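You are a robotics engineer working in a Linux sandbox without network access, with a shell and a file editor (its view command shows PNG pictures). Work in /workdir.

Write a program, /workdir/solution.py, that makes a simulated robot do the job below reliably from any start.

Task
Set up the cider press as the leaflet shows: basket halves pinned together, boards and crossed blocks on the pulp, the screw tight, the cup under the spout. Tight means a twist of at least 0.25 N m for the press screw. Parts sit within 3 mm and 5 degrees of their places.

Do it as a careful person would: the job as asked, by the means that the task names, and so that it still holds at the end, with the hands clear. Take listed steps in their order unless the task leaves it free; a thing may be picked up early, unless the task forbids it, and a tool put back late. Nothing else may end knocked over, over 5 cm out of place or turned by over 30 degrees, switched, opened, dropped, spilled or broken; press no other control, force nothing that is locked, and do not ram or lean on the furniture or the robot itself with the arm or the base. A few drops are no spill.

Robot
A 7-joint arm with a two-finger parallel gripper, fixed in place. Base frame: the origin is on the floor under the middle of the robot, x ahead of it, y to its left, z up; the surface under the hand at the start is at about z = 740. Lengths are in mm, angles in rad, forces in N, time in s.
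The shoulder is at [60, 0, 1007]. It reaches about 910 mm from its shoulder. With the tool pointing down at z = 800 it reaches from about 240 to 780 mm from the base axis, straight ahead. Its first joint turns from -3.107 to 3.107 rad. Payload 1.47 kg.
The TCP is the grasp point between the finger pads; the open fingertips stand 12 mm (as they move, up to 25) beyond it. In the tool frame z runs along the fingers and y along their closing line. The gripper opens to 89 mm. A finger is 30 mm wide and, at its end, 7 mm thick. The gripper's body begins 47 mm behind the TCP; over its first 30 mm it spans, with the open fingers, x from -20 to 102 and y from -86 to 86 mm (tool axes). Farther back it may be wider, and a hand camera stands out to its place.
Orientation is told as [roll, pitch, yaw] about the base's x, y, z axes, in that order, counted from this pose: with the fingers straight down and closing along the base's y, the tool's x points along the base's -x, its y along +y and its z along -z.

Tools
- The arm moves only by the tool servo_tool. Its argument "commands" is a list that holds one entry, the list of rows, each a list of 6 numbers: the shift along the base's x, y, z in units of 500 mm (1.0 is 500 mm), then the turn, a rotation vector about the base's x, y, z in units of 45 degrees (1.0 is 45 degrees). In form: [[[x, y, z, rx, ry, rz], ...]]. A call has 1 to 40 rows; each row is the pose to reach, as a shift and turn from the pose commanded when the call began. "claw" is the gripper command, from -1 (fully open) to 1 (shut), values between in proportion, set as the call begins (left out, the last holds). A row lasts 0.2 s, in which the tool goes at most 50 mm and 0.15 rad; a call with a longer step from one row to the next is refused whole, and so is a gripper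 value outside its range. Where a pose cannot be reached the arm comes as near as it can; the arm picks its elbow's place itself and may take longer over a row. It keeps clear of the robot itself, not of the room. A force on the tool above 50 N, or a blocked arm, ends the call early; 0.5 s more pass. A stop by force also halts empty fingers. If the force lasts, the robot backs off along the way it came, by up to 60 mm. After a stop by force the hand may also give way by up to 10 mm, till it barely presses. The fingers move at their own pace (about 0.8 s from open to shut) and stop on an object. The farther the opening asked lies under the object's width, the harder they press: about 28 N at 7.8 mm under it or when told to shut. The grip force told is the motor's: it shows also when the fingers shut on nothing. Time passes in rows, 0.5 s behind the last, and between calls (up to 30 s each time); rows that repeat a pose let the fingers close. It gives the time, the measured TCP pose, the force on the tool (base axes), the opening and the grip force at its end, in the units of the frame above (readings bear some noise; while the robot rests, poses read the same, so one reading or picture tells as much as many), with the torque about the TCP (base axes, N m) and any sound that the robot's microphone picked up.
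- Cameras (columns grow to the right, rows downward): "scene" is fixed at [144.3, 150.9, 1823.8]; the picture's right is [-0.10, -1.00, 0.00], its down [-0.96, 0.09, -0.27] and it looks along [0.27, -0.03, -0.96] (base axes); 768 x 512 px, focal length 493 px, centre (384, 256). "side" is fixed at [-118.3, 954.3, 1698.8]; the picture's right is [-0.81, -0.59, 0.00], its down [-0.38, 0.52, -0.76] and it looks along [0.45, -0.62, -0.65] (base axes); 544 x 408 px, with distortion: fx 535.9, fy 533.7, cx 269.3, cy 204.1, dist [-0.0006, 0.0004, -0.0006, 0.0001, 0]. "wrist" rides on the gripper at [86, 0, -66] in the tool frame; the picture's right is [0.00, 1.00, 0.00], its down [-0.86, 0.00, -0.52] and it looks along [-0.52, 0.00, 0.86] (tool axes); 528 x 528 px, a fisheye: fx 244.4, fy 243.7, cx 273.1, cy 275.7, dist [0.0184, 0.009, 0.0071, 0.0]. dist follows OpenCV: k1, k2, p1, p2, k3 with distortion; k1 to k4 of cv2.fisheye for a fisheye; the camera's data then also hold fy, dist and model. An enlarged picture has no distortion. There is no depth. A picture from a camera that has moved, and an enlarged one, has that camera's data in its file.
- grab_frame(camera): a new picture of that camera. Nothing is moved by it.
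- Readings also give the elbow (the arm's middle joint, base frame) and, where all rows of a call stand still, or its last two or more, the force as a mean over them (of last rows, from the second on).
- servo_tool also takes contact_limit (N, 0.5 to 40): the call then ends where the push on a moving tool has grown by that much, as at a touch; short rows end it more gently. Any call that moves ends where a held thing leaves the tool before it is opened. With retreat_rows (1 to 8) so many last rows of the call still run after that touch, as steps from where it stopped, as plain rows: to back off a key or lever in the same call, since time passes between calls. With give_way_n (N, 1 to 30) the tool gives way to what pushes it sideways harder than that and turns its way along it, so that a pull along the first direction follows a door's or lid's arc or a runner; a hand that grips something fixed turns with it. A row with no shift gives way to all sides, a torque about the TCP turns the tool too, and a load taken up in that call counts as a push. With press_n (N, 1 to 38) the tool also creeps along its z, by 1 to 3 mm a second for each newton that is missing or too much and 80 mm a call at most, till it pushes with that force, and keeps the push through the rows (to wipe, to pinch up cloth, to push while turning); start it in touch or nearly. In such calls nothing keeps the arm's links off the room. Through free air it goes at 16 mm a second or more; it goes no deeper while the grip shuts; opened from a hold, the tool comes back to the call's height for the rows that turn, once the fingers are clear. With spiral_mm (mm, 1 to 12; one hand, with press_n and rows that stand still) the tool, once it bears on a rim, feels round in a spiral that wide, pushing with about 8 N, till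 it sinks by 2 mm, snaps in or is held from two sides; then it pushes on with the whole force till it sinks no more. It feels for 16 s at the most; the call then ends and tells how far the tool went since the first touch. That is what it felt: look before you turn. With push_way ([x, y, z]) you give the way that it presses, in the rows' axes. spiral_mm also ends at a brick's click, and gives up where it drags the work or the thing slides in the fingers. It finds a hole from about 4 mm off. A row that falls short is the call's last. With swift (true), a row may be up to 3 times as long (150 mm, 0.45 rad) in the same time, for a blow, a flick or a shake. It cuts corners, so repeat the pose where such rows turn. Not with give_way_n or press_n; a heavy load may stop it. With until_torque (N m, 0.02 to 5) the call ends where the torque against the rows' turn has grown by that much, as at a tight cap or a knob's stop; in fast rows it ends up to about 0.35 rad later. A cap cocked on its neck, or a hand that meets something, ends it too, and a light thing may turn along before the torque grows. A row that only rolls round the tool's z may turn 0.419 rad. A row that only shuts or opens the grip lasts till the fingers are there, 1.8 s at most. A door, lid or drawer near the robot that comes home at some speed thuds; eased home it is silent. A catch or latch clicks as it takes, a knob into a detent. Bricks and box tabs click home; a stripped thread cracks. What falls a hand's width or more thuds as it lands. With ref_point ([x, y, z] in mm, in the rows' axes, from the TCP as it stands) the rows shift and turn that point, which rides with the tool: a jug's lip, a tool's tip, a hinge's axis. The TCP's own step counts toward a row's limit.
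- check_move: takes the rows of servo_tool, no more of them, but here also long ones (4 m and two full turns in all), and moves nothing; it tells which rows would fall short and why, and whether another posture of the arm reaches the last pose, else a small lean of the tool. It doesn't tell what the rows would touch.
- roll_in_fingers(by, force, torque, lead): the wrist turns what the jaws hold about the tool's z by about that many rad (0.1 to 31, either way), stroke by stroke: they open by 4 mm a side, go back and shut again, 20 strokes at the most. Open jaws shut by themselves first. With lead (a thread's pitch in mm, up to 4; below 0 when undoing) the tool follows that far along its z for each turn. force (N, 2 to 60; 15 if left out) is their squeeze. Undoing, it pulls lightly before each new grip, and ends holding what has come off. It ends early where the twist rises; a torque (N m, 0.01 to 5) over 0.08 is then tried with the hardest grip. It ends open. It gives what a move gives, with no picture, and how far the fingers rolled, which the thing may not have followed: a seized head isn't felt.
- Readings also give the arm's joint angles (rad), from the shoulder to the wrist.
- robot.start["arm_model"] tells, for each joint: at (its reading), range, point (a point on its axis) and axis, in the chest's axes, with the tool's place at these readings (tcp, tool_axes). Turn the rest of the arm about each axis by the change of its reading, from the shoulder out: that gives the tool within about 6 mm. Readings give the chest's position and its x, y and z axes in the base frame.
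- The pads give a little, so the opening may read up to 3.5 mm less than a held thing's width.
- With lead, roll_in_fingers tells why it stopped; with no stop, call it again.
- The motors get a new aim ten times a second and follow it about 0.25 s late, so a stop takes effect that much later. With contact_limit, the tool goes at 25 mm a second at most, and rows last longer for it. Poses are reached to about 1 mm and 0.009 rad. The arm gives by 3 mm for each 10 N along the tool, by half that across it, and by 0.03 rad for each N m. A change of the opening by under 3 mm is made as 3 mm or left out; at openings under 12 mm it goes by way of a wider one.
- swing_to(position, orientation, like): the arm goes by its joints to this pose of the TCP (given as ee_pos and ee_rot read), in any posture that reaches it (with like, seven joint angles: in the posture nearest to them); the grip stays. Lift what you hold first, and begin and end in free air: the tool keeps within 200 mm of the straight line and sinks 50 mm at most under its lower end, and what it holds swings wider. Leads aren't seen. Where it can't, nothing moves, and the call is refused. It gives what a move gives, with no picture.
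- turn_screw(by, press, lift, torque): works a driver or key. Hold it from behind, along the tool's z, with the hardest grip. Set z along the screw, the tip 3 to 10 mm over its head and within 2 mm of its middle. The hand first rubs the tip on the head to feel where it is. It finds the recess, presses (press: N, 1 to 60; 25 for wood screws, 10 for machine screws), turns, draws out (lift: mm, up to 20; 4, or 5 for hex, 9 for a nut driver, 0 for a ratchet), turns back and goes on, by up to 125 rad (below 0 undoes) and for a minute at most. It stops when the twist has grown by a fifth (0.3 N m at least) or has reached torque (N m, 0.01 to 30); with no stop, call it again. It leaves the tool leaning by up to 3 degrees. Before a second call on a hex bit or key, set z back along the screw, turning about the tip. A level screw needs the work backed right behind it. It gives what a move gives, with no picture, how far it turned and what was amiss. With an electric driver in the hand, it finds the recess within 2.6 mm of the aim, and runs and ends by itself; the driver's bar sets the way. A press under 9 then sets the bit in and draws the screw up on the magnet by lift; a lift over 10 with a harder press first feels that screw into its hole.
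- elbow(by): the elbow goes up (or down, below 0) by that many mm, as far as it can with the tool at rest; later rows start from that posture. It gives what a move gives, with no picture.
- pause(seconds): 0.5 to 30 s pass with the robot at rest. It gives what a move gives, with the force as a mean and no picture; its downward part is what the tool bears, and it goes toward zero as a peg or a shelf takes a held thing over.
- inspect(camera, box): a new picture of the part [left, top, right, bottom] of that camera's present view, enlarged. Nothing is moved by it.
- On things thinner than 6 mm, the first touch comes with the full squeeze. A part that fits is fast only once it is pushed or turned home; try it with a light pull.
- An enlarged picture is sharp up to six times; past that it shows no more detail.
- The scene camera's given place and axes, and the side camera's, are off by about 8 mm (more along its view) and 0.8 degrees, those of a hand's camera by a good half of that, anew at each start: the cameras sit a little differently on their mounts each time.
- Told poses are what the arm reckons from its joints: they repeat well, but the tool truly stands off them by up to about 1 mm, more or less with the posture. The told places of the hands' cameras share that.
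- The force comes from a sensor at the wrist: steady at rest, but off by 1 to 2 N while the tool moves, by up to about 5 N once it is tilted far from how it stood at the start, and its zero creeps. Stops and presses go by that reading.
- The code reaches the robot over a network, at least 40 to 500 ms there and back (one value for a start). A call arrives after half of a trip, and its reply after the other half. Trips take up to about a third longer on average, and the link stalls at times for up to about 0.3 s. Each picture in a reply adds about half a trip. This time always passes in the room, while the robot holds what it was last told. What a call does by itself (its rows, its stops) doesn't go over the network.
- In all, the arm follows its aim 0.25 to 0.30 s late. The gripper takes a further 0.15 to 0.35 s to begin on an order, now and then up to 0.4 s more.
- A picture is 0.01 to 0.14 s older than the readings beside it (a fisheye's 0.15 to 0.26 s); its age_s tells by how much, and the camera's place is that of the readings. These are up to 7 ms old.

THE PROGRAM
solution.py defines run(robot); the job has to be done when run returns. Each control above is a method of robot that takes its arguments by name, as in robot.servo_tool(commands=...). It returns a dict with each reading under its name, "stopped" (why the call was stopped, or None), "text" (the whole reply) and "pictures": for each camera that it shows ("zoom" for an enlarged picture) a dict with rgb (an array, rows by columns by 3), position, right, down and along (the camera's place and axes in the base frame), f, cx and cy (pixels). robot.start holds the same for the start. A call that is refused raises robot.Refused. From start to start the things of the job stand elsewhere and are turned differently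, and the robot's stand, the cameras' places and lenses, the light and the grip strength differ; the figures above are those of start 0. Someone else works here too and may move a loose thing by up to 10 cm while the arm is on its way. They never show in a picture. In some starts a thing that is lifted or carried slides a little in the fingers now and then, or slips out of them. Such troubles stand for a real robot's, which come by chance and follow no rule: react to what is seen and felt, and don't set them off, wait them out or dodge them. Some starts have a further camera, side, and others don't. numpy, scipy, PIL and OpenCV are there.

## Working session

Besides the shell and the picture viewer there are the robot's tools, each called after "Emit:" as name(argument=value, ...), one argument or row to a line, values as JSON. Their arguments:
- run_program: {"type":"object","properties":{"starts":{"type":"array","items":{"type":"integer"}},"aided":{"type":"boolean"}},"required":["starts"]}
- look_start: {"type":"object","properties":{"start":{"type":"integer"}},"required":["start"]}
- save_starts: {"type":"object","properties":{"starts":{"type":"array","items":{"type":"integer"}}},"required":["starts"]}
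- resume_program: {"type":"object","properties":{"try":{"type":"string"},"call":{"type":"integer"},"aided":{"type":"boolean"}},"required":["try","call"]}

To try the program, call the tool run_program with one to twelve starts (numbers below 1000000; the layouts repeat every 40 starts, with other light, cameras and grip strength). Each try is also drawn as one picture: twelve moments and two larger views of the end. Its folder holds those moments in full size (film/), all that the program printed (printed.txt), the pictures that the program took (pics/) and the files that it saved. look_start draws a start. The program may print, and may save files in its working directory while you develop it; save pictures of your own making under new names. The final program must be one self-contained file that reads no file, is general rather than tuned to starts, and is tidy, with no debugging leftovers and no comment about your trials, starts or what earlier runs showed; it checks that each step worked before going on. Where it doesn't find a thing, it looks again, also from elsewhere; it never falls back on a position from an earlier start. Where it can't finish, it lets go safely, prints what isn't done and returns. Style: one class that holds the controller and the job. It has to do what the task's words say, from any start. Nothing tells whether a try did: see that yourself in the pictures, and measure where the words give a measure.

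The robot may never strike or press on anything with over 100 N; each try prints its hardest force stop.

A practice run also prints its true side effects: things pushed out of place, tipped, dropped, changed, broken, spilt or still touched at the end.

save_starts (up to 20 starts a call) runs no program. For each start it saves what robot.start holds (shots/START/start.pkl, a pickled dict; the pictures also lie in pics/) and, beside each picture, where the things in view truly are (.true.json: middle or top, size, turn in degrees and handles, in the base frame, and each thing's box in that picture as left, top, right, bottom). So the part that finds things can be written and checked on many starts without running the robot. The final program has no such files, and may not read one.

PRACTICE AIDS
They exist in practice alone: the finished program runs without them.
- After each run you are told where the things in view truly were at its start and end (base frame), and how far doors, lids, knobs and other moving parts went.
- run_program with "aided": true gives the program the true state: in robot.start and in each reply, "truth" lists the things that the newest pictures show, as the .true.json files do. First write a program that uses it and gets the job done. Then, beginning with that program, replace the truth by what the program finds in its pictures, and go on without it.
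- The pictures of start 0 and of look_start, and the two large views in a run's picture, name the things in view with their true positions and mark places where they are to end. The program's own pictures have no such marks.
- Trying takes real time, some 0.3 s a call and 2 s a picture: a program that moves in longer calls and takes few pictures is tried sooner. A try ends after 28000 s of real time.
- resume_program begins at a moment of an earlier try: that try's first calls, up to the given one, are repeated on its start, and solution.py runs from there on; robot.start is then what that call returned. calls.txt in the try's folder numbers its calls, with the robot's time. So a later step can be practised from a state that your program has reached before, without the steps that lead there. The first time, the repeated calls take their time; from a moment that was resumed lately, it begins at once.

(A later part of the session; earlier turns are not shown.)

View /tmp/m1.png

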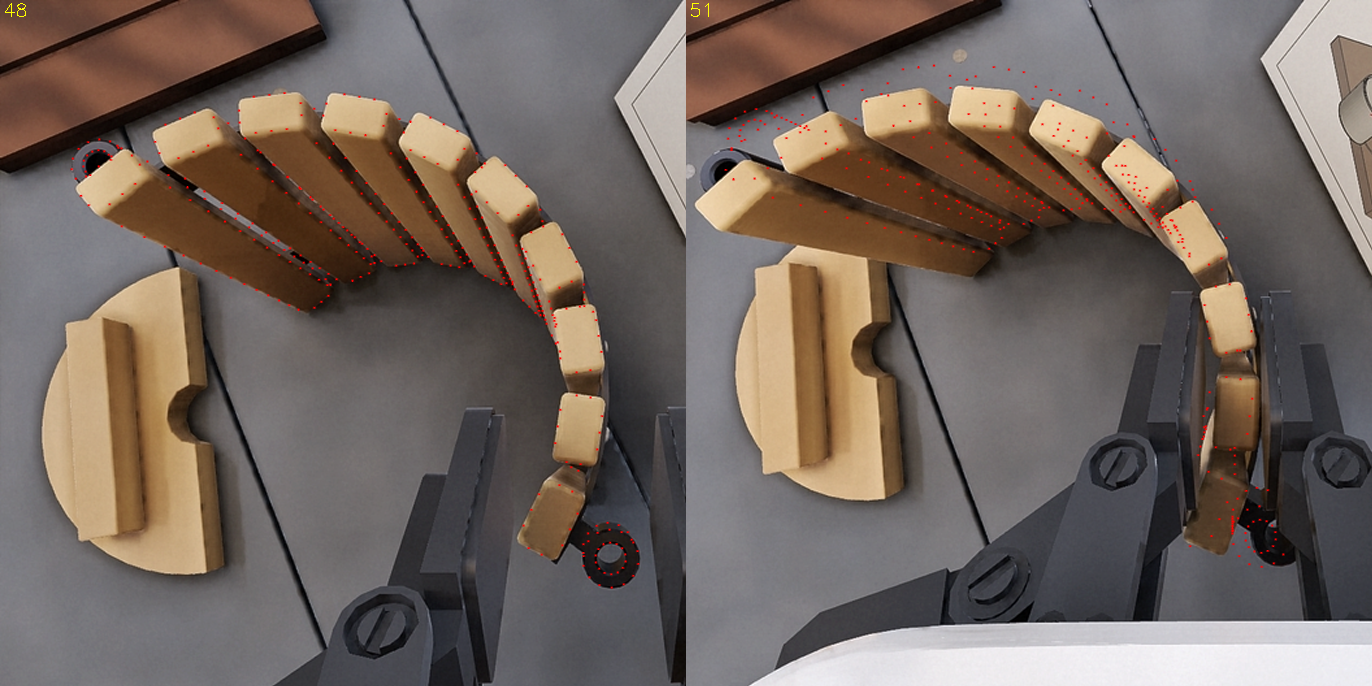

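```bash
cd /workdir; wc -l src/*.py; ls dev; nproc
```

```text
   73 src/1_geo.py
  246 src/2_shapes.py
  264 src/3_vision.py
  132 src/4_parts.py
  857 src/5_job.py
 1572 total
base0.py
build.sh
cam.py
drop.py
dropset.py
ed.py
embed.py
final.py
fix0.npy
hook.py
lib.py
log.sh
meas.py
montage.py
pfit.py
plansim.py
show.py
stats.py
truth.py
tv.py
world.py
worlds.pkl
2
```

```bash
cd /workdir; cat src/1_geo.py src/2_shapes.py
```

```text
"""Sets up the cider press: basket halves, pins, boards, crossed blocks, thrust disc, screw, cup.

Every thing is found by fitting a model of its edges to pictures of the hand camera. Poses are
4 x 4 matrices in the base frame, lengths are in mm and angles in rad.
"""
from functools import lru_cache
from itertools import combinations, permutations, product
from types import SimpleNamespace as Record

import cv2
import numpy as np
from numpy import pi, radians
from numpy.linalg import inv, norm
from scipy.ndimage import maximum_filter, maximum_filter1d
from scipy.spatial import ConvexHull
from scipy.spatial.transform import Rotation
from scipy.stats import qmc

BENCH_Z = 740.0
X, Y, Z = np.eye(3)


# ---------------------------------------------------------------- poses

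def pose_of(rotation, position=(0, 0, 0)):
    pose = np.eye(4)
    pose[:3, :3], pose[:3, 3] = rotation, position
    return pose


def shift(x=0.0, y=0.0, z=0.0):
    return pose_of(np.eye(3), (x, y, z))


def turn(vector):
    return pose_of(Rotation.from_rotvec(vector).as_matrix())


def twist(six):
    """The pose that a shift (first three) and a rotation vector (last three) lead to."""
    return shift(*six[:3]) @ turn(six[3:])


def untwist(pose):
    return np.r_[pose[:3, 3], Rotation.from_matrix(pose[:3, :3]).as_rotvec()]


def apply(pose, points):
    return np.asarray(points, float) @ pose[:3, :3].T + pose[:3, 3]


def between(a, b, share):
    """The pose that lies that share of the way from a to b."""
    return a @ twist(share * untwist(inv(a) @ b))


def apart(a, b):
    """Distance and angle between two poses."""
    six = untwist(inv(a) @ b)
    return norm(six[:3]), norm(six[3:])


def unit(vectors):
    return vectors / (norm(vectors, axis=-1, keepdims=True) + 1e-12)


def ramp(value, zero, one):
    return np.clip((value - zero) / (one - zero), 0, 1)


TOOL_DOWN = turn(pi * Y)
CAMERA_MOUNT = shift(86.48, 0, -67.16) @ turn(-0.5435 * Y) @ turn(pi / 2 * Z)


# ---------------------------------------------------------------- models of the things
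# A shape has edges (point, direction, change of colour from left to right), convex solids,
# round shafts (their outline depends on the view) and skin (point, colour).

WOOD, RED, BLACK, PALE, NOT_WOOD = range(5)
ANY, DARKER, BRIGHTER = (0, 0, 0), (-0.6, -0.6, -0.6), (0.6, 0.6, 0.6)
LESS_RED, LESS_WARM = (-1, 1, 0), (-1, 0, 1)


def shape(edges=(), solids=(), shafts=(), skin=(), corners=()):
    return Record(edges=np.reshape(edges, (-1, 9)), solids=list(solids), corners=np.reshape(corners, (-1, 3)),
                  shafts=np.reshape(shafts, (-1, 7)), skin=np.reshape(skin, (-1, 4)))


def joined(*shapes):
    return shape(np.vstack([s.edges for s in shapes]), [b for s in shapes for b in s.solids],
                 *[np.vstack([getattr(s, name) for s in shapes]) for name in ("shafts", "skin", "corners")])


def moved(pose, form):
    rotation, e, s = pose[:3, :3], form.edges, form.shafts
    return shape(np.c_[apply(pose, e[:, :3]), e[:, 3:6] @ rotation.T, e[:, 6:]],
                 [planes @ inv(pose) for planes in form.solids],
                 np.c_[apply(pose, s[:, :3]), apply(pose, s[:, 3:6]), s[:, 6]],
                 np.c_[apply(pose, form.skin[:, :3]), form.skin[:, 3]], apply(pose, form.corners))


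def points_of(form):
    return np.vstack([form.edges[:, :3], form.shafts[:, :6].reshape(-1, 3)])


def stroke(a, b, change=ANY, step=3.0):
    a, b = np.array(a, float), np.array(b, float)
    count = max(2, int(norm(b - a) / step))
    points = a + np.linspace(0, 1, count + 2)[1:-1, None] * (b - a)
    return shape(np.c_[points, np.tile(np.r_[unit(b - a), change], (count, 1))])


def rim(radius, count, start=0.0, end=2 * pi):
    angles = start + (end - start) * (np.arange(count) + 0.5) / count
    return radius * np.c_[np.cos(angles), np.sin(angles)]


def arc(radius, z, change=ANY, start=0.0, end=2 * pi):
    count = int(np.clip(radius * (end - start) / 3, 14, 90))
    x, y = rim(1, count, start, end).T
    return shape(np.c_[radius * x, radius * y, z + 0 * x, -y, x, 0 * x, np.tile(change, (count, 1))])


def oblong(x0, x1, y0, y1):
    return np.array([[x0, y0], [x1, y0], [x1, y1], [x0, y1]], float)


def paint(outline, z, colour):
    return shape(skin=[[x, y, z, colour] for x, y in outline])


def hull(points):
    """The convex solid around the points, as planes that are negative inside."""
    convex = ConvexHull(points)
    return shape(solids=[np.unique(convex.equations.round(6), axis=0)], corners=convex.points[convex.vertices])


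def solid(outline, z0, z1):
    return hull([[x, y, z] for x, y in outline for z in (z0, z1)])


def box(x0, x1, y0, y1, z0, z1, colour=None, step=3.0):
    corners = oblong(x0, x1, y0, y1)
    pieces = [solid(corners, z0, z1)]
    for a, b in zip(corners, np.roll(corners, -1, axis=0)):
        pieces += [stroke([*a, z], [*b, z], step=step) for z in (z0, z1)]
        pieces.append(stroke([*a, z0], [*a, z1], step=2 * step))
    if colour is not None:
        low, size = np.array([x0, y0, z0]), np.array([x1 - x0, y1 - y0, z1 - z0])
        shares = [np.r_[0, np.linspace(0, 1, int(np.clip(s / 12, 1, 6)) + 2)[1:-1], 1] for s in size]
        pieces.append(shape(skin=[[*(low + size * p), colour] for p in product(*shares)
                                  if np.isin(p, (0, 1)).sum() == 1]))
    return joined(*pieces)


def rounded(x0, x1, y0, y1, z0, z1, radius):
    """A box with rounded edges, which show only where they form its outline."""
    corners = np.array(list(product(*[(a + radius, b - radius) for a, b in ((x0, x1), (y0, y1), (z0, z1))])))
    shafts = [[*a, *b, radius] for a, b in combinations(corners, 2) if np.sum(a != b) == 1]
    directions = unit(np.array(list(product((-1, 0, 1), repeat=3))))
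    return joined(hull(np.vstack([corner + radius * directions for corner in corners])), shape(shafts=shafts))


def drum(radius, z0, z1):
    return joined(solid(rim(radius, 20), z0, z1), arc(radius, z0), arc(radius, z1),
                  shape(shafts=[0, 0, z0, 0, 0, z1, radius]))


def around(form, angles):
    return joined(*[moved(turn(a * Z), form) for a in angles])


def stand_shape():
    """Origin on the bench under the nut, x toward the spout."""
    base = oblong(-109, 169, -109, 109)
    fin = joined(stroke([0.9, 12, 169], [0.9, 34, 169], DARKER), stroke([-0.9, 34, 169], [-0.9, 12, 169], DARKER))
    return joined(
        *[stroke([*a, 15], [*b, 15], LESS_WARM, 12) for a, b in zip(base, np.roll(base, -1, axis=0))],
        solid(oblong(-110, 170, -110, 110), 0, 15), paint(oblong(110, 155, -80, 80), 15, WOOD),
        moved(shift(135), joined(arc(32, 17, DARKER), arc(29.7, 17, BRIGHTER), paint(rim(31, 12), 17, PALE))),
        arc(102, 96.5, LESS_RED, 0.2, 2 * pi - 0.2), arc(98.6, 96.5, BRIGHTER, 0.2, 2 * pi - 0.2),
        solid(rim(102, 24), 76, 84), paint(rim(88, 24), 84, RED),
        around(solid(oblong(99, 101.5, -13, 13), 80, 96), np.arange(1, 24) * pi / 12),
        solid(oblong(100, 122, -13, 13), 77, 91), paint(oblong(106, 116, -5, 5), 91, RED),
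        stroke([104, -12, 91], [122, -12, 91]), stroke([104, 12, 91], [122, 12, 91]),
        around(solid(oblong(80, 112, -12, 12), 15, 74), radians([45, 135, 225, 315])),
        solid(rim(59, 20), 80, 160), paint(rim(42, 10), 160, WOOD),
        arc(10.5, 169, DARKER), arc(7.1, 169, BRIGHTER), around(fin, (0, pi)))


def basket_shape():
    """Origin under the axis of the whole basket, x toward the middle of this half."""
    staves = around(box(62.3, 71.8, -7.5, 7.5, 0, 109.6, WOOD, 4), (np.arange(10) - 4.5) * STAVE_PITCH)
    eye = joined(drum(6.6, 85, 97.8), arc(3.6, 97.8, BRIGHTER), paint(rim(5, 3), 98, BLACK))
    return joined(staves, *[moved(shift(x, y), eye) for x, y, _ in EYES])


def pin_shape():
    """Origin under the middle of the plate, y along the plate."""
    prong = joined(solid(rim(2.5, 8), -25, 0), shape(shafts=[0, 0, -23, 0, 0, 0, 2.5]))
    return joined(box(-5.8, 5.8, -17.7, 17.7, 0.5, 5.8, step=2), rounded(-5.9, 5.9, -12.8, 12.8, 5.7, 30.2, 2.6),
                  paint(oblong(-3, 3, -9, 9), 30.2, BLACK),
                  moved(shift(0, 12), prong), moved(shift(0, -12), prong))


def rack_shape():
    return joined(box(-90, 90, -35, 35, 0, 40, WOOD, 7), paint(oblong(-102, 102, -47, 47), 0, NOT_WOOD))


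def board_shape():
    """Origin under the press's axis, x toward the round edge."""
    reach = np.arccos(2 / 59.7)
    edges = [piece for z in (0, 12.3) for piece in
             (arc(59.7, z, ANY, -reach, reach), stroke([2, 13, z], [2, 59, z]), stroke([2, -59, z], [2, -13, z]))]
    outline = np.vstack([rim(59.7, 16, -reach, reach), [[2, 59.6], [2, -59.6]]])
    return joined(*edges, arc(11.7, 12.3, ANY, -1.3, 1.3), solid(outline, 0, 12.3),
                  box(23.2, 36.8, -39.8, 39.8, 12.3, 26.2, WOOD), paint(rim(52, 10, -1.4, 1.4), 12.3, WOOD),
                  paint(oblong(10, 14, -30, 30), 12.3, WOOD), paint(rim(68, 8, -1.5, 1.5), 0, NOT_WOOD),
                  paint(oblong(-8, -6, -30, 30), 0, NOT_WOOD))


def block_shape():
    return joined(box(-10.7, 10.7, -41.8, 41.8, 0, 20, WOOD),
                  paint(np.vstack([oblong(-18, 18, -20, 20), oblong(-4, 4, -50, 50)]), 0, NOT_WOOD))


def disc_shape():
    return joined(drum(41.5, 0, 6), drum(15.8, 6, 18), arc(7.1, 18, BRIGHTER), paint(rim(30, 12), 6, RED),
                  paint(rim(11.5, 4), 18, RED), paint(rim(50, 10), 0, NOT_WOOD))


def cup_shape():
    wall = around(hull([[r, y, z] for r, z in ((23, 0), (24.8, 0), (24.8, 52), (27, 52)) for y in (-4.6, 4.6)]),
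                  np.arange(18) * pi / 9)
    flanks = [[0, 0, z, 0, 0, z + 12, 25.85 + 0.042 * z] for z in (3, 15, 27, 39)]
    return joined(wall, solid(rim(25, 12), 0, 4), arc(25.7, 1.2), arc(27.8, 52.6), arc(24.7, 52.6),
                  shape(shafts=flanks), paint(rim(26.4, 12), 52.6, PALE))


def screw_shape():
    """Origin at the tip, z toward the knob, x toward a lobe."""
    angles = np.linspace(0, 2 * pi, 61)
    lobes = (26.9 + 1.9 * np.cos(6 * angles))[:, None] * np.c_[np.cos(angles), np.sin(angles)]
    outline = [shape([*(a + b) / 2, z, *unit(b - a), 0, *ANY])
               for z in (109.3, 120.4) for a, b in zip(lobes, lobes[1:])]
    return joined(*outline, solid(rim(25.5, 18), 109, 121), drum(13, 94.3, 106.1), solid(rim(5.3, 10), 0, 94),
                  shape(shafts=[[0, 0, 5, 0, 0, 72, 5.2], [0, 0, 74, 0, 0, 94, 5.85]]), arc(3.4, 0),
                  paint(rim(18, 6), 122, BLACK), paint(lobes[:60:5], 115, BLACK), paint(rim(20, 6), 108, BLACK))


def bench_shape():
    """Origin at the front corner by the wall, x away from the robot, y along the front edge."""
    seams = [stroke([x + side, 500 + 480 * side, 0], [x + side, 500 - 480 * side, 0], BRIGHTER, 30)
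             for x in (135, 270, 405, 541) for side in (-1.0, 1.0)]
    return joined(*seams, stroke([0, 1000, 0], [0, 0, 0], ANY, 14), stroke([0, 0, 0], [670, 0, 0], BRIGHTER, 10))


def leaflet_shape():
    """Origin under the right end of the printed face's foot, x away from the reader."""
    face = joined(stroke([0, 0, 0], [300, 0, 0], DARKER, 8), stroke([0, 420, 0], [0, 0, 0], DARKER, 8),
                  stroke([300, 420, 0], [0, 420, 0], DARKER, 16),
                  paint([(x, y) for x in (5, 60, 120) for y in (5, 415)] + [(5, 100), (5, 210), (5, 320)], 0, PALE))
    return joined(moved(turn(-pi / 3 * Y), face),
                  hull([[x, y, z] for x, z in ((0, 0), (154, 266), (230, 0)) for y in (0, 420)]))


def fingertip(gap):
    """How far the fingertips stand beyond the TCP at that opening."""
    return np.sqrt(55 ** 2 - (gap / 2 - 8.93) ** 2) - 30.04


@lru_cache(maxsize=None)
def hand_shape(gap):
    """Solids of the hand at that opening, with points on them, in the tool frame."""
    tip, half = fingertip(gap), gap / 2
    finger = [(-15, 15, half, half + 7, tip - 11, tip, 5), (-15, 15, half, half + 11, tip - 40, tip - 11, 7),
              (-13, 13, half + 2, half + 20, tip - 52, tip - 40, 9), (-13, 13, half + 2, half + 34, -60, tip - 52, 10),
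              (-13, 13, 30, 51 + 0.4 * gap, -100, -50, 14)]
    boxes = finger + [(x0, x1, -y1, -y0, z0, z1, step) for x0, x1, y0, y1, z0, z1, step in finger]
    boxes += [(-21, 21, -47, 47, -80, -47, 12), (-39, 39, -50, 50, -150, -80, 17)]
    unseen = [(-58, -39, -22, 22, -140, -95, 17), (70, 104, -16, 16, -92, -60, 12), (39, 80, -6, 6, -135, -85, 14)]
    hand = joined(*[solid(oblong(*b[:4]), *b[4:6]) for b in boxes])
    hand.boxes = [np.array(list(product(b[:2], b[2:4], b[4:6]))) for b in boxes]
    points = []
    for *sides, step in boxes + unseen:
        low, high = np.reshape(sides, (3, 2)).T
        grid = np.array(list(product(*[np.linspace(a, b, int((b - a) / step) + 2) for a, b in zip(low, high)])))
        points.append(grid[(np.isclose(grid, low) | np.isclose(grid, high)).any(axis=1)])
    hand.points = np.vstack(points)
    hand.margins = 8 * ramp(hand.points[:, 2], -10, -80)
    return hand


def depth_outside(points, solids):
    """How far each point lies outside the nearest solid, at least; negative inside."""
    columns = np.vstack([points.T, np.ones(len(points))]).astype(np.float32)
    return np.min([(np.float32(planes) @ columns).max(axis=0) for planes in solids], axis=0)


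def hidden(points, eye, solids):
    """Which points the solids hide from the eye."""
    if not solids or not len(points):
        return np.zeros(len(points), bool)
    starts = np.cumsum([0] + [len(s) for s in solids[:-1]])
    planes = np.vstack(solids)
    here = planes[:, :3] @ points.T + planes[:, 3:] + 0.4
    rise = (planes[:, :3] @ eye + planes[:, 3] + 0.4)[:, None] - here + 1e-9
    crossing = -here / rise
    enters = np.maximum.reduceat(np.where(rise < 0, crossing, 0), starts)
    leaves = np.minimum.reduceat(np.where(rise < 0, 1, crossing), starts)
    return (np.maximum(enters, 0) < np.minimum(leaves, 1)).any(axis=0)


STAVE_PITCH = radians(17.66)
EYES = [(12.1, -83, 98), (12.1, 83, 98)]
SHAPES = {"stand": stand_shape(), "basket half": basket_shape(), "pin": pin_shape(), "rack": rack_shape(),
          "board": board_shape(), "block": block_shape(), "disc": disc_shape(), "cup": cup_shape(),
          "screw": screw_shape(), "bench": bench_shape(), "leaflet": leaflet_shape()}
```

```bash
cd /workdir; cat src/3_vision.py src/4_parts.py
```

```text
# ---------------------------------------------------------------- seeing

ON_SURFACE = np.array([30, 30, 0.02, 5e-5, 5e-5, 0.5])
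AT_JOINT = np.array([5, 5, 0.02, 5e-5, 5e-5, 0.003])
IN_FINGERS = np.array([0.7, 0.3, 10, 0.01, 0.1, 0.01])
ANYHOW = np.array([30, 30, 30, 0.3, 0.3, 0.3])
SCATTER = qmc.Halton(6, seed=0).random(2200)
TILE_EDGES = np.array([95, 212, 329, 446])


def view_of(picture, correction=np.eye(4)):
    axes = Rotation.from_matrix(np.array([picture[k] for k in ("right", "down", "along")]).T).as_matrix()
    told = pose_of(axes, picture["position"])
    rgb = picture["rgb"].astype(np.float32)
    logs = np.log(cv2.GaussianBlur(rgb, (0, 0), 0.7) + 5)
    tones = np.dstack([logs[..., 1], logs[..., 0] - logs[..., 2], logs[..., 0] - logs[..., 1]])
    return Record(told=told, pose=told @ correction, focal=np.array([picture["f"], picture.get("fy", picture["f"])]),
                  centre=np.array([picture["cx"], picture["cy"]]), size=np.array(rgb.shape[1::-1]),
                  fisheye=picture["dist"] if picture.get("model") == "fisheye" else None,
                  image=np.sqrt(rgb + 10), blurred={}, tones=tones, grey=grey_of(tones),
                  hand=[], hand_corners=[], tiles={})


def grey_of(tones):
    """Brightness, warmth and redness of the plain grey things in a picture."""
    flat = tones[::4, ::4].reshape(-1, 3)
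    flat = flat[(flat[:, 0] > 3.8) & (flat[:, 0] < 5.05) & (flat[:, 1] < 0.15) & (flat[:, 1] > -0.45)]
    return np.median(flat, axis=0) if len(flat) > 200 else np.array([4.6, -0.08, -0.03])


def project(view, points):
    local = (points - view.pose[:3, 3]) @ view.pose[:3, :3]
    if view.fisheye is None:
        return local[..., :2] / np.maximum(local[..., 2:], 1e-3) * view.focal + view.centre
    angle = np.arctan2(norm(local[..., :2], axis=-1), local[..., 2])
    radius = angle * np.polyval([*view.fisheye[::-1], 1], angle ** 2)
    return unit(local[..., :2]) * radius[..., None] * view.focal + view.centre


def in_picture(view, pixels):
    inside = ((pixels > 3) & (pixels < view.size - 4)).all(axis=-1)
    return inside if view.fisheye is None else inside & (norm(pixels - view.centre, axis=-1) < 1.1 * view.focal[0])


def sample(image, pixels):
    pixels = np.clip(pixels, -9, 9999).astype(np.float32)
    return cv2.remap(image, pixels[..., 0], pixels[..., 1], cv2.INTER_LINEAR, borderMode=cv2.BORDER_REPLICATE)


def blurred(view, step):
    """The picture, smoothed for sampling at steps of so many pixels."""
    level = max(1, round(step / 0.6))
    if level not in view.blurred:
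        view.blurred[level] = cv2.GaussianBlur(view.image, (0, 0), 0.3 + 0.5 * level)
    return view.blurred[level]


def colours(view, pixels):
    """How well the pixels match each colour class, from 0 to 1."""
    bright, warm, red = np.moveaxis(sample(view.tones, pixels) - view.grey.astype(np.float32), -1, 0)
    warm = ramp(warm, 0.17, 0.33)
    wood = warm * ramp(red, 0.75, 0.55)
    return np.stack([wood, ramp(red, 0.3, 0.55), ramp(bright, -0.05, -0.35) * (1 - warm / 2),
                     ramp(bright, 0.1, 0.35), 1 - warm])


def outline_of(form, eye):
    """The shape's edges, with the flanks of its round shafts as seen from the eye."""
    pieces = [form.edges]
    for *ends, radius in form.shafts:
        a, b = np.reshape(ends, (2, 3))
        axis = unit(b - a)
        toward = (eye - a) - ((eye - a) @ axis) * axis
        lean = min(radius / norm(toward), 0.99)
        for side in (-1, 1):
            offset = radius * (lean * unit(toward) + side * np.sqrt(1 - lean ** 2) * np.cross(axis, unit(toward)))
            pieces.append(stroke(a + offset, b + offset, step=min(3, norm(b - a) / 8)).edges)
    return np.vstack(pieces)


def visible_edges(view, form, pose, others):
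    """The edges that this view can show, in the shape's own frame."""
    eye = view.pose[:3, 3]
    own_eye = apply(inv(pose), eye)
    edges = outline_of(form, own_eye)
    edges = edges[norm(np.cross(edges[:, 3:6], unit(own_eye - edges[:, :3])), axis=1) > 0.2]
    edges = edges[in_picture(view, project(view, apply(pose, edges[:, :3])))]
    edges = edges[~hidden(edges[:, :3], own_eye, form.solids)]
    return edges[~hidden(apply(pose, edges[:, :3]), eye, view.hand + others)]


def scan(view, edges, pose, reach):
    """Measures the contrast in the picture across each edge, out to the reach on either side."""
    points = apply(pose, edges[:, :3])
    pixels = project(view, points)
    slopes = (project(view, points[:, None] + 0.1 * np.eye(3)) - pixels[:, None]) / 0.1
    along = unit(np.einsum("nk,nkj->nj", edges[:, 3:6] @ pose[:3, :3].T, slopes))
    across = along[:, ::-1] * [-1, 1]
    normals = np.einsum("nkj,nj->nk", slopes, across)
    scale = norm(normals, axis=1)
    pixel = 1 / np.median(scale)
    step = max(pixel / 2, reach / 50, 0.12)
    count = max(int(reach / step), 4)
    offsets = step * np.arange(-count - 1, count + 2)
    line = pixels[:, None] + (offsets * scale[:, None])[..., None] * across[:, None]
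    image = blurred(view, step / pixel)
    profile = sum(sample(image, line + k * step / pixel * along[:, None]) for k in (-3, 0, 3)) / 3
    change = profile[:, 2:] - profile[:, :-2]
    wanted = np.maximum(np.einsum("nkc,nc->nk", change, edges[:, 6:]), 0)
    contrast = np.where(edges[:, 6:].any(axis=1)[:, None], wanted, norm(change, axis=2))
    return Record(points=points, normals=unit(normals), offsets=offsets[1:-1], step=step, contrast=contrast)


def nearest_edges(scanned):
    """The offset of the likeliest edge in each scan, and the weight that it deserves."""
    contrast, offsets = scanned.contrast, scanned.offsets
    middle = contrast[:, 1:-1]
    peaks = middle * ((middle >= contrast[:, 2:]) & (middle >= contrast[:, :-2]))
    best = (np.sqrt(peaks) * np.exp(-(offsets[1:-1] / offsets[-1]) ** 2)).argmax(axis=1)
    rows = np.arange(len(best))
    left, top, right = (contrast[rows, best + k] for k in range(3))
    fine = np.clip((left - right) / np.minimum(left - 2 * top + right, -1e-6), -1, 1) * scanned.step / 2
    return offsets[best + 1] + fine, ramp(peaks[rows, best], 0.1, 0.45)


def leverage(scanned, frame):
    """How each edge moves across itself when its shape is twisted in that frame."""
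    normals = scanned.normals @ frame[:3, :3]
    return np.c_[normals, np.cross(apply(inv(frame), scanned.points), normals)]


def solve(rows, offsets, weights, play, drift, tolerance):
    """Robust least squares; play holds each unknown near zero, counted from the drift so far."""
    step = np.zeros(len(play))
    for _ in range(6):
        trust = weights / (1 + ((offsets - rows @ step) / tolerance) ** 2)
        step = np.linalg.solve(rows.T @ (rows * trust[:, None]) + np.diag(1 / play ** 2),
                               rows.T @ (trust * offsets) - drift / play ** 2)
    return step


def best_twist(scans, frame, play, reach):
    """Tries many twists for the best match of edges, then ever closer ones around the best."""
    rows = [leverage(s, frame) for s in scans]
    lever = np.sqrt((np.vstack(rows) ** 2).mean(axis=0)) + 1e-6
    span = np.minimum(2 * play, reach * np.r_[1, 1, 1, 0.5 / lever[3:]])
    spacing = 2200 ** (-1 / max(3, np.sum(span * lever > 1)))
    shares = 2 * SCATTER - 1
    while True:
        merit = 0
        for scanned, row in zip(scans, rows):
            strength = scanned.contrast / (scanned.contrast + 0.35)
            strength = maximum_filter1d(strength, 2 * int(1.1 * spacing * reach / scanned.step) + 1, axis=1)
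            columns = np.rint(shares * span @ row.T / scanned.step).astype(int) + strength.shape[1] // 2
            merit = merit + strength[np.arange(len(row)), np.clip(columns, 0, strength.shape[1] - 1)].sum(axis=1)
        best = shares[np.argsort(-merit * (1 - 0.02 * (shares ** 2).sum(axis=1)))[:22]]
        if spacing < 0.1:
            return best[0] * span
        shares = np.repeat(best, 100, axis=0) + spacing * (3 * SCATTER - 1.5)
        spacing *= 0.6


def fit(form, pose, views, others=(), play=ON_SURFACE, reach=6.0, frame=None):
    """Moves a shape until its edges lie on those in the pictures.

    play tells how freely it may shift along and turn about the axes of frame (level and through
    its middle, if not given). The result's quality, from 0 to 1, tells how well edges and colours match.
    """
    others = list(others)
    if frame is None:
        frame = shift(*apply(pose, form.edges[:, :3].mean(axis=0)))
    start, drift = inv(frame) @ pose, np.zeros(6)
    for stage, width in enumerate((1.6 * reach, max(reach / 3, 1.5), max(reach / 6, 1.5), 1.2, 1.0)):
        if stage < 2:
            seen = [(view, visible_edges(view, form, pose, others)) for view in views]
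            seen = [(view, edges) for view, edges in seen if len(edges)]
            if sum(len(edges) for _, edges in seen) < 16:
                return Record(pose=pose, quality=0.0, edges=0.0, colour=0.0, alone=0.0, count=0)
        scans = [scan(view, edges, pose, width) for view, edges in seen]
        if stage == 0:
            drift += best_twist(scans, frame, play, reach)
        else:
            offsets, weights = np.hstack([nearest_edges(s) for s in scans])
            rows = np.vstack([leverage(s, frame) for s in scans])
            tolerance = scans[0].offsets[-1] / 3
            drift += solve(rows, offsets, weights, play, drift, tolerance)
        pose = frame @ twist(drift) @ start
    edges = np.mean(weights * (np.abs(offsets) < 1.7 * tolerance))
    colour, alone = colour_match(form, pose, views, others)
    return Record(pose=pose, quality=edges * (0.7 + 0.3 * colour), edges=edges, colour=colour, alone=alone,
                  count=len(weights))


def colour_match(form, pose, views, others):
    """How well a shape has its colours, and how free of wood it is round about, each from 0 to 1."""
    placed, matches = moved(pose, form), []
    for view in views:
        skin = placed.skin[in_picture(view, project(view, placed.skin[:, :3]))]
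        skin = skin[~hidden(skin[:, :3], view.pose[:3, 3], placed.solids + view.hand + others)]
        if len(skin):
            found = colours(view, project(view, skin[None, :, :3]))[:, 0]
            matches += zip(skin[:, 3] == NOT_WOOD, found[skin[:, 3].astype(int), np.arange(len(skin))])
    own, halo = ([match for outer, match in matches if outer == wanted] for wanted in (False, True))
    return np.mean(own) if own else 0.7, np.mean(halo) if halo else 1.0


def sightings(form, view, middle, half, yaws=(0, 2 * pi), cell=2.5, count=6):
    """Poses on the bench, in a square about the middle, where the shape's top matches the picture."""
    above = np.array([0, 0, 1e5])
    edges = outline_of(form, above)
    edges = edges[(np.abs(edges[:, 5]) < 0.7) & ~hidden(edges[:, :3] + [0, 0, 0.2], above, form.solids)]
    tops = np.lexsort((-edges[:, 2], *np.rint(edges[:, :2]).T))
    edges = edges[tops[np.r_[True, np.diff(np.rint(edges[tops, :2]), axis=0).any(axis=1)]]]
    edges = edges[np.random.default_rng(0).permutation(len(edges))[:110]]
    skin = form.skin[~hidden(form.skin[:, :3], above, form.solids)]
    radius = norm(np.vstack([edges[:, :2], skin[:, :2]]), axis=1).max()
    border, size = int(radius / cell) + 2, 2 * int(half / cell) + 1
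    steps = cell * (np.arange(size + 2 * border) - border - size // 2)
    ground = np.dstack(np.meshgrid(middle[0] + steps, middle[1] + steps))
    pixel = norm(view.pose[:3, 3] - [*middle[:2], BENCH_Z]) / view.focal[0]
    free = np.ones(view.size[::-1], np.float32)
    for corners in view.hand_corners:
        cv2.fillConvexPoly(free, cv2.convexHull(project(view, corners).astype(np.int32)), 0)

    @lru_cache(maxsize=None)
    def layer(z):
        pixels = project(view, np.dstack([ground, np.full(ground.shape[:2], BENCH_Z + z)]))
        shown = (in_picture(view, pixels) * sample(free, pixels)).astype(np.float32)
        plan = sample(blurred(view, 0.5 * cell / pixel), pixels)
        return [cv2.Sobel(plan, cv2.CV_32F, *d) / 8 * shown[..., None] for d in ((1, 0), (0, 1))], \
            colours(view, pixels) * shown

    @lru_cache(maxsize=None)
    def strength(z, sector, change):
        (dx, dy), _ = layer(z)
        across, along = (np.sin(a) * dx - np.cos(a) * dy for a in (sector * pi / 8, (sector + 4) * pi / 8))
        contrast = across @ np.float32(change) if any(change) else norm(across, axis=2)
        contrast = np.maximum(contrast - 0.7 * norm(along, axis=2), 0)
        return cv2.blur(contrast / (contrast + 0.25), (2, 2)).astype(np.float32)

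    def summed(maps, points):
        total = np.zeros((size, size), np.float32)
        for chart, (x, y) in zip(maps, np.rint(points[:, :2] / cell).astype(int) + border):
            total += chart[y:y + size, x:x + size]
        return total / len(points)

    level = lambda z: 6 * round(z / 6)
    best, best_yaw = np.zeros((size, size), np.float32), np.zeros((size, size))
    for yaw in np.arange(*yaws, 1.5 * cell / min(radius, 120)):
        turned = moved(turn(yaw * Z), shape(edges, skin=skin))
        sectors = np.rint(np.arctan2(turned.edges[:, 4], turned.edges[:, 3]) * 8 / pi).astype(int)
        merit = summed([strength(level(e[2]), s % (16 if e[6:].any() else 8), tuple(e[6:]))
                        for e, s in zip(edges, sectors)], turned.edges)
        for group in (skin[:, 3] == NOT_WOOD, skin[:, 3] != NOT_WOOD):
            if group.any():
                merit *= 0.2 + summed([layer(level(z))[1][int(c)] for *_, z, c in skin[group]], turned.skin[group])
        best_yaw[merit > best] = yaw
        best = np.maximum(best, merit)
    rows, columns = np.nonzero((best == maximum_filter(best, int(20 / cell))) & (best > 0.4 * best.max()))
    order = np.argsort(-best[rows, columns])[:count]
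    return [shift(*ground[r + border, c + border], BENCH_Z) @ turn(best_yaw[r, c] * Z)
            for r, c in zip(rows[order], columns[order])]


# ---------------------------------------------------------------- the parts, their grips and their places

def pinches(point, heading, width, floor=None, leans=(0, 15, 30, 45), cost=0.0, plays=(10, 6)):
    """Grips about a point, closing across the heading and leaning about their closing line.

    The fingertips go down to the floor height, or 12 mm past the point where none is given.
    """
    grips = []
    for flip, lean, play in product((0, pi), radians(sorted({*leans, *(-a for a in leans)})), plays):
        depth = 12 if floor is None else (point[2] - floor - 15 * abs(np.sin(lean))) / np.cos(lean)
        tool = shift(*point) @ turn((heading + flip) * Z) @ turn(lean * Y) @ TOOL_DOWN
        grips.append(Record(tool=tool @ shift(z=depth - fingertip(width)), width=width, opening=width + play,
                            cost=cost + abs(lean) + abs(10 - play) / 5))
    return grips


def grips_of(thing):
    """Ways to take a thing, as tool poses in its own frame."""
    kind, headings = thing.kind, np.arange(6) * pi / 6
    if kind == "basket half":
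        options = [pinches([66.7 * np.cos(a), 66.7 * np.sin(a), 100], a + pi / 2, 13, 84, (0, 15, 30, 40, 50),
                           0.6 * abs(a), (11, 16)) for a in np.arange(-4, 5) * STAVE_PITCH]
    elif kind == "pin":
        options = [pinches([0, 0, 21], pi / 2, 12, 15.5, (0, 10, 20, 30, 40))]
    elif kind == "board":
        options = [pinches([30, y, 20], pi / 2, 14, 13.7, cost=abs(y) / 30) for y in (0, -15, 15)]
        options.append(pinches([30, 0, 21], 0, 80, 14.5, cost=2.0, plays=[9]))
    elif kind == "block":
        options = [pinches([0, y, 11], pi / 2, 22, 2.5, cost=abs(y) / 20) for y in (0, -12, 12, -24, 24)]
        options.append(pinches([0, 0, 12], 0, 84, 4, cost=2.5, plays=[5]))
    elif kind == "disc":
        options = [pinches([0, 0, 14], a, 32, 7.5, (0, 15, 30), plays=[10]) for a in headings]
    elif kind == "cup":
        options = [pinches([0, 0, 40], a, 56, leans=(0, 15, 30), plays=[10]) for a in headings]
        options += [pinches([24 * np.cos(a), 24 * np.sin(a), 44], a + pi / 2, 8, 32, (0, 20), 1.0, [11])
                    for a in np.arange(12) * pi / 6]
    elif upright(thing.pose):
        options = [[grip for grip in pinches([0, 0, 115], a, 54, plays=[14]) if grip.tool[2, 0] < 0.01]
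                   for a in headings]
    else:
        level = np.arctan2(*thing.pose[2, 1::-1])
        knob = pinches([0, 0, 114.5], level, 54, leans=range(0, 91, 10), plays=(14, 9))
        options = [[grip for grip in knob if grip.tool[2, 0] < 0.01],
                   pinches([0, 0, 72], level, 11, leans=range(70, 121, 10), plays=[14])]
    return [grip for option in options for grip in option]


def upright(pose):
    return pose[2, 2] > 0.95


def prong_side(grip):
    """Toward which end of a pin the camera sits in that grip."""
    return np.copysign(1, (grip.tool @ CAMERA_MOUNT)[1, 3])


def place(x, y, z, yaw=0.0):
    return Record(pose=shift(x, y, z) @ turn(yaw * Z), thing=None, tries=0)


def spins(count):
    return [turn(2 * pi * k / count * Z) for k in range(count)]


def displacement(thing, pose):
    """How far the thing's points lie from where they would be at that pose, at the most."""
    points = points_of(SHAPES[thing.kind])
    if thing.kind == "screw":
        points = points * Z
    return norm(apply(pose, points) - apply(thing.pose, points), axis=1).max()


PARTS = {"rack": 1, "basket half": 2, "board": 2, "disc": 1, "cup": 1, "block": 4, "pin": 2, "screw": 1}
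ROUND = ("disc", "cup")
MIDDLES = {kind: points_of(SHAPES[kind]).mean(axis=0) for kind in PARTS}
# For each kind: into how many turns it looks the same, and the offsets from its place by which it comes in.
SYMMETRY = {"basket half": 1, "pin": 2, "board": 1, "block": 2, "disc": 12, "screw": 12, "cup": 12, "rack": 2}
WAY_IN = {"basket half": [(0, 0, 128), (0, 0, 22)], "pin": [(0, 0, 52)],
          "board": [(-2, 0, 58), (-2, 0, 39), (-2, 0, 22), (0.4, 0, 14)], "block": [(0, 0, 45), (0, 0, 12)],
          "disc": [(0, 0, 40), (0, 0, 12)], "screw": [(0, 0, 103), (0, 0, 87)],
          "cup": [(24, 0, 70), (24, 0, 4), (0, 0, 4)]}
SEARCH = np.array([(0, 0, 0), (0, 0, 0), (0.4, 1.3, 0), (0.4, -1.3, 0), (-1.3, 0, 0), (1.6, 0, 0)])
TOLERANCE = 1.8
TIGHT_TIP = 148.5
PIN_LEAN = radians(14)
LYING_SCREW = shift(z=6.1) @ turn(radians(78.7) * Y)


def leaflet_steps():
    """The places of the parts in the stand's frame, in the leaflet's order."""
    return [("basket half", [place(-0.2, 0, 84), place(0.2, 0, 84, pi)]),
            ("pin", [place(0, y, 182, pi / 2) for y in (-83, 83)]),
            ("board", [place(0.4, 0, 159), place(-0.4, 0, 159, pi)]),
            ("block", [place(0, y, 185, pi / 2) for y in (-26, 26)]),
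            ("block", [place(x, 0, 205) for x in (-26, 26)]),
            ("disc", [place(0, 0, 225)]),
            ("screw", [place(0, 0, 162)]),
            ("cup", [place(135, 0, 16)])]


def obstacle(form, pose):
    """A shape's solids where it stands, with a ball around them."""
    middle = (form.corners.min(axis=0) + form.corners.max(axis=0)) / 2
    return Record(solids=[planes @ inv(pose) for planes in form.solids], middle=apply(pose, middle),
                  radius=1.1 * norm(form.corners - middle, axis=1).max())


def resting(kind, up):
    """The pose in which a thing lies over the origin on the plane z = 0, with that direction of its own up."""
    pose = turn(-np.arccos(np.clip(up[2], -1, 1)) * Y) @ turn(-np.arctan2(up[1], up[0]) * Z)
    return shift(*-apply(pose, MIDDLES[kind])[:2], -apply(pose, SHAPES[kind].corners)[:, 2].min()) @ pose


def directions(kind):
    """Directions in a thing's frame, spread over all the ways in which it can be tipped."""
    ups = []
    for tilt in np.linspace(0, pi, 11):
        count = 1 if SYMMETRY[kind] > 2 else max(1, 2 * round(10 * np.sin(tilt) / SYMMETRY[kind]))
        ups += [(turn(2 * pi * k / count / SYMMETRY[kind] * Z) @ turn(tilt * Y))[:3, 2] for k in range(count)]
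    return ups


def paced(poses, step):
    """Poses along a chain, at most a step apart, closer together toward both ends."""
    lengths = [max(way / step, angle / min(0.14, step / 150)) for way, angle in map(apart, poses, poses[1:])]
    marks = np.cumsum([0, *lengths]) + 1e-9 * np.arange(len(poses))
    shares = np.linspace(0, 1, int(1.5 * marks[-1]) + 2)[1:]
    at = np.interp(marks[-1] * (shares - np.sin(2 * pi * shares) / (4 * pi)), marks, np.arange(len(poses)))
    first = np.minimum(at.astype(int), len(poses) - 2)
    return [between(poses[k], poses[k + 1], share) for k, share in zip(first, at - first)]
```

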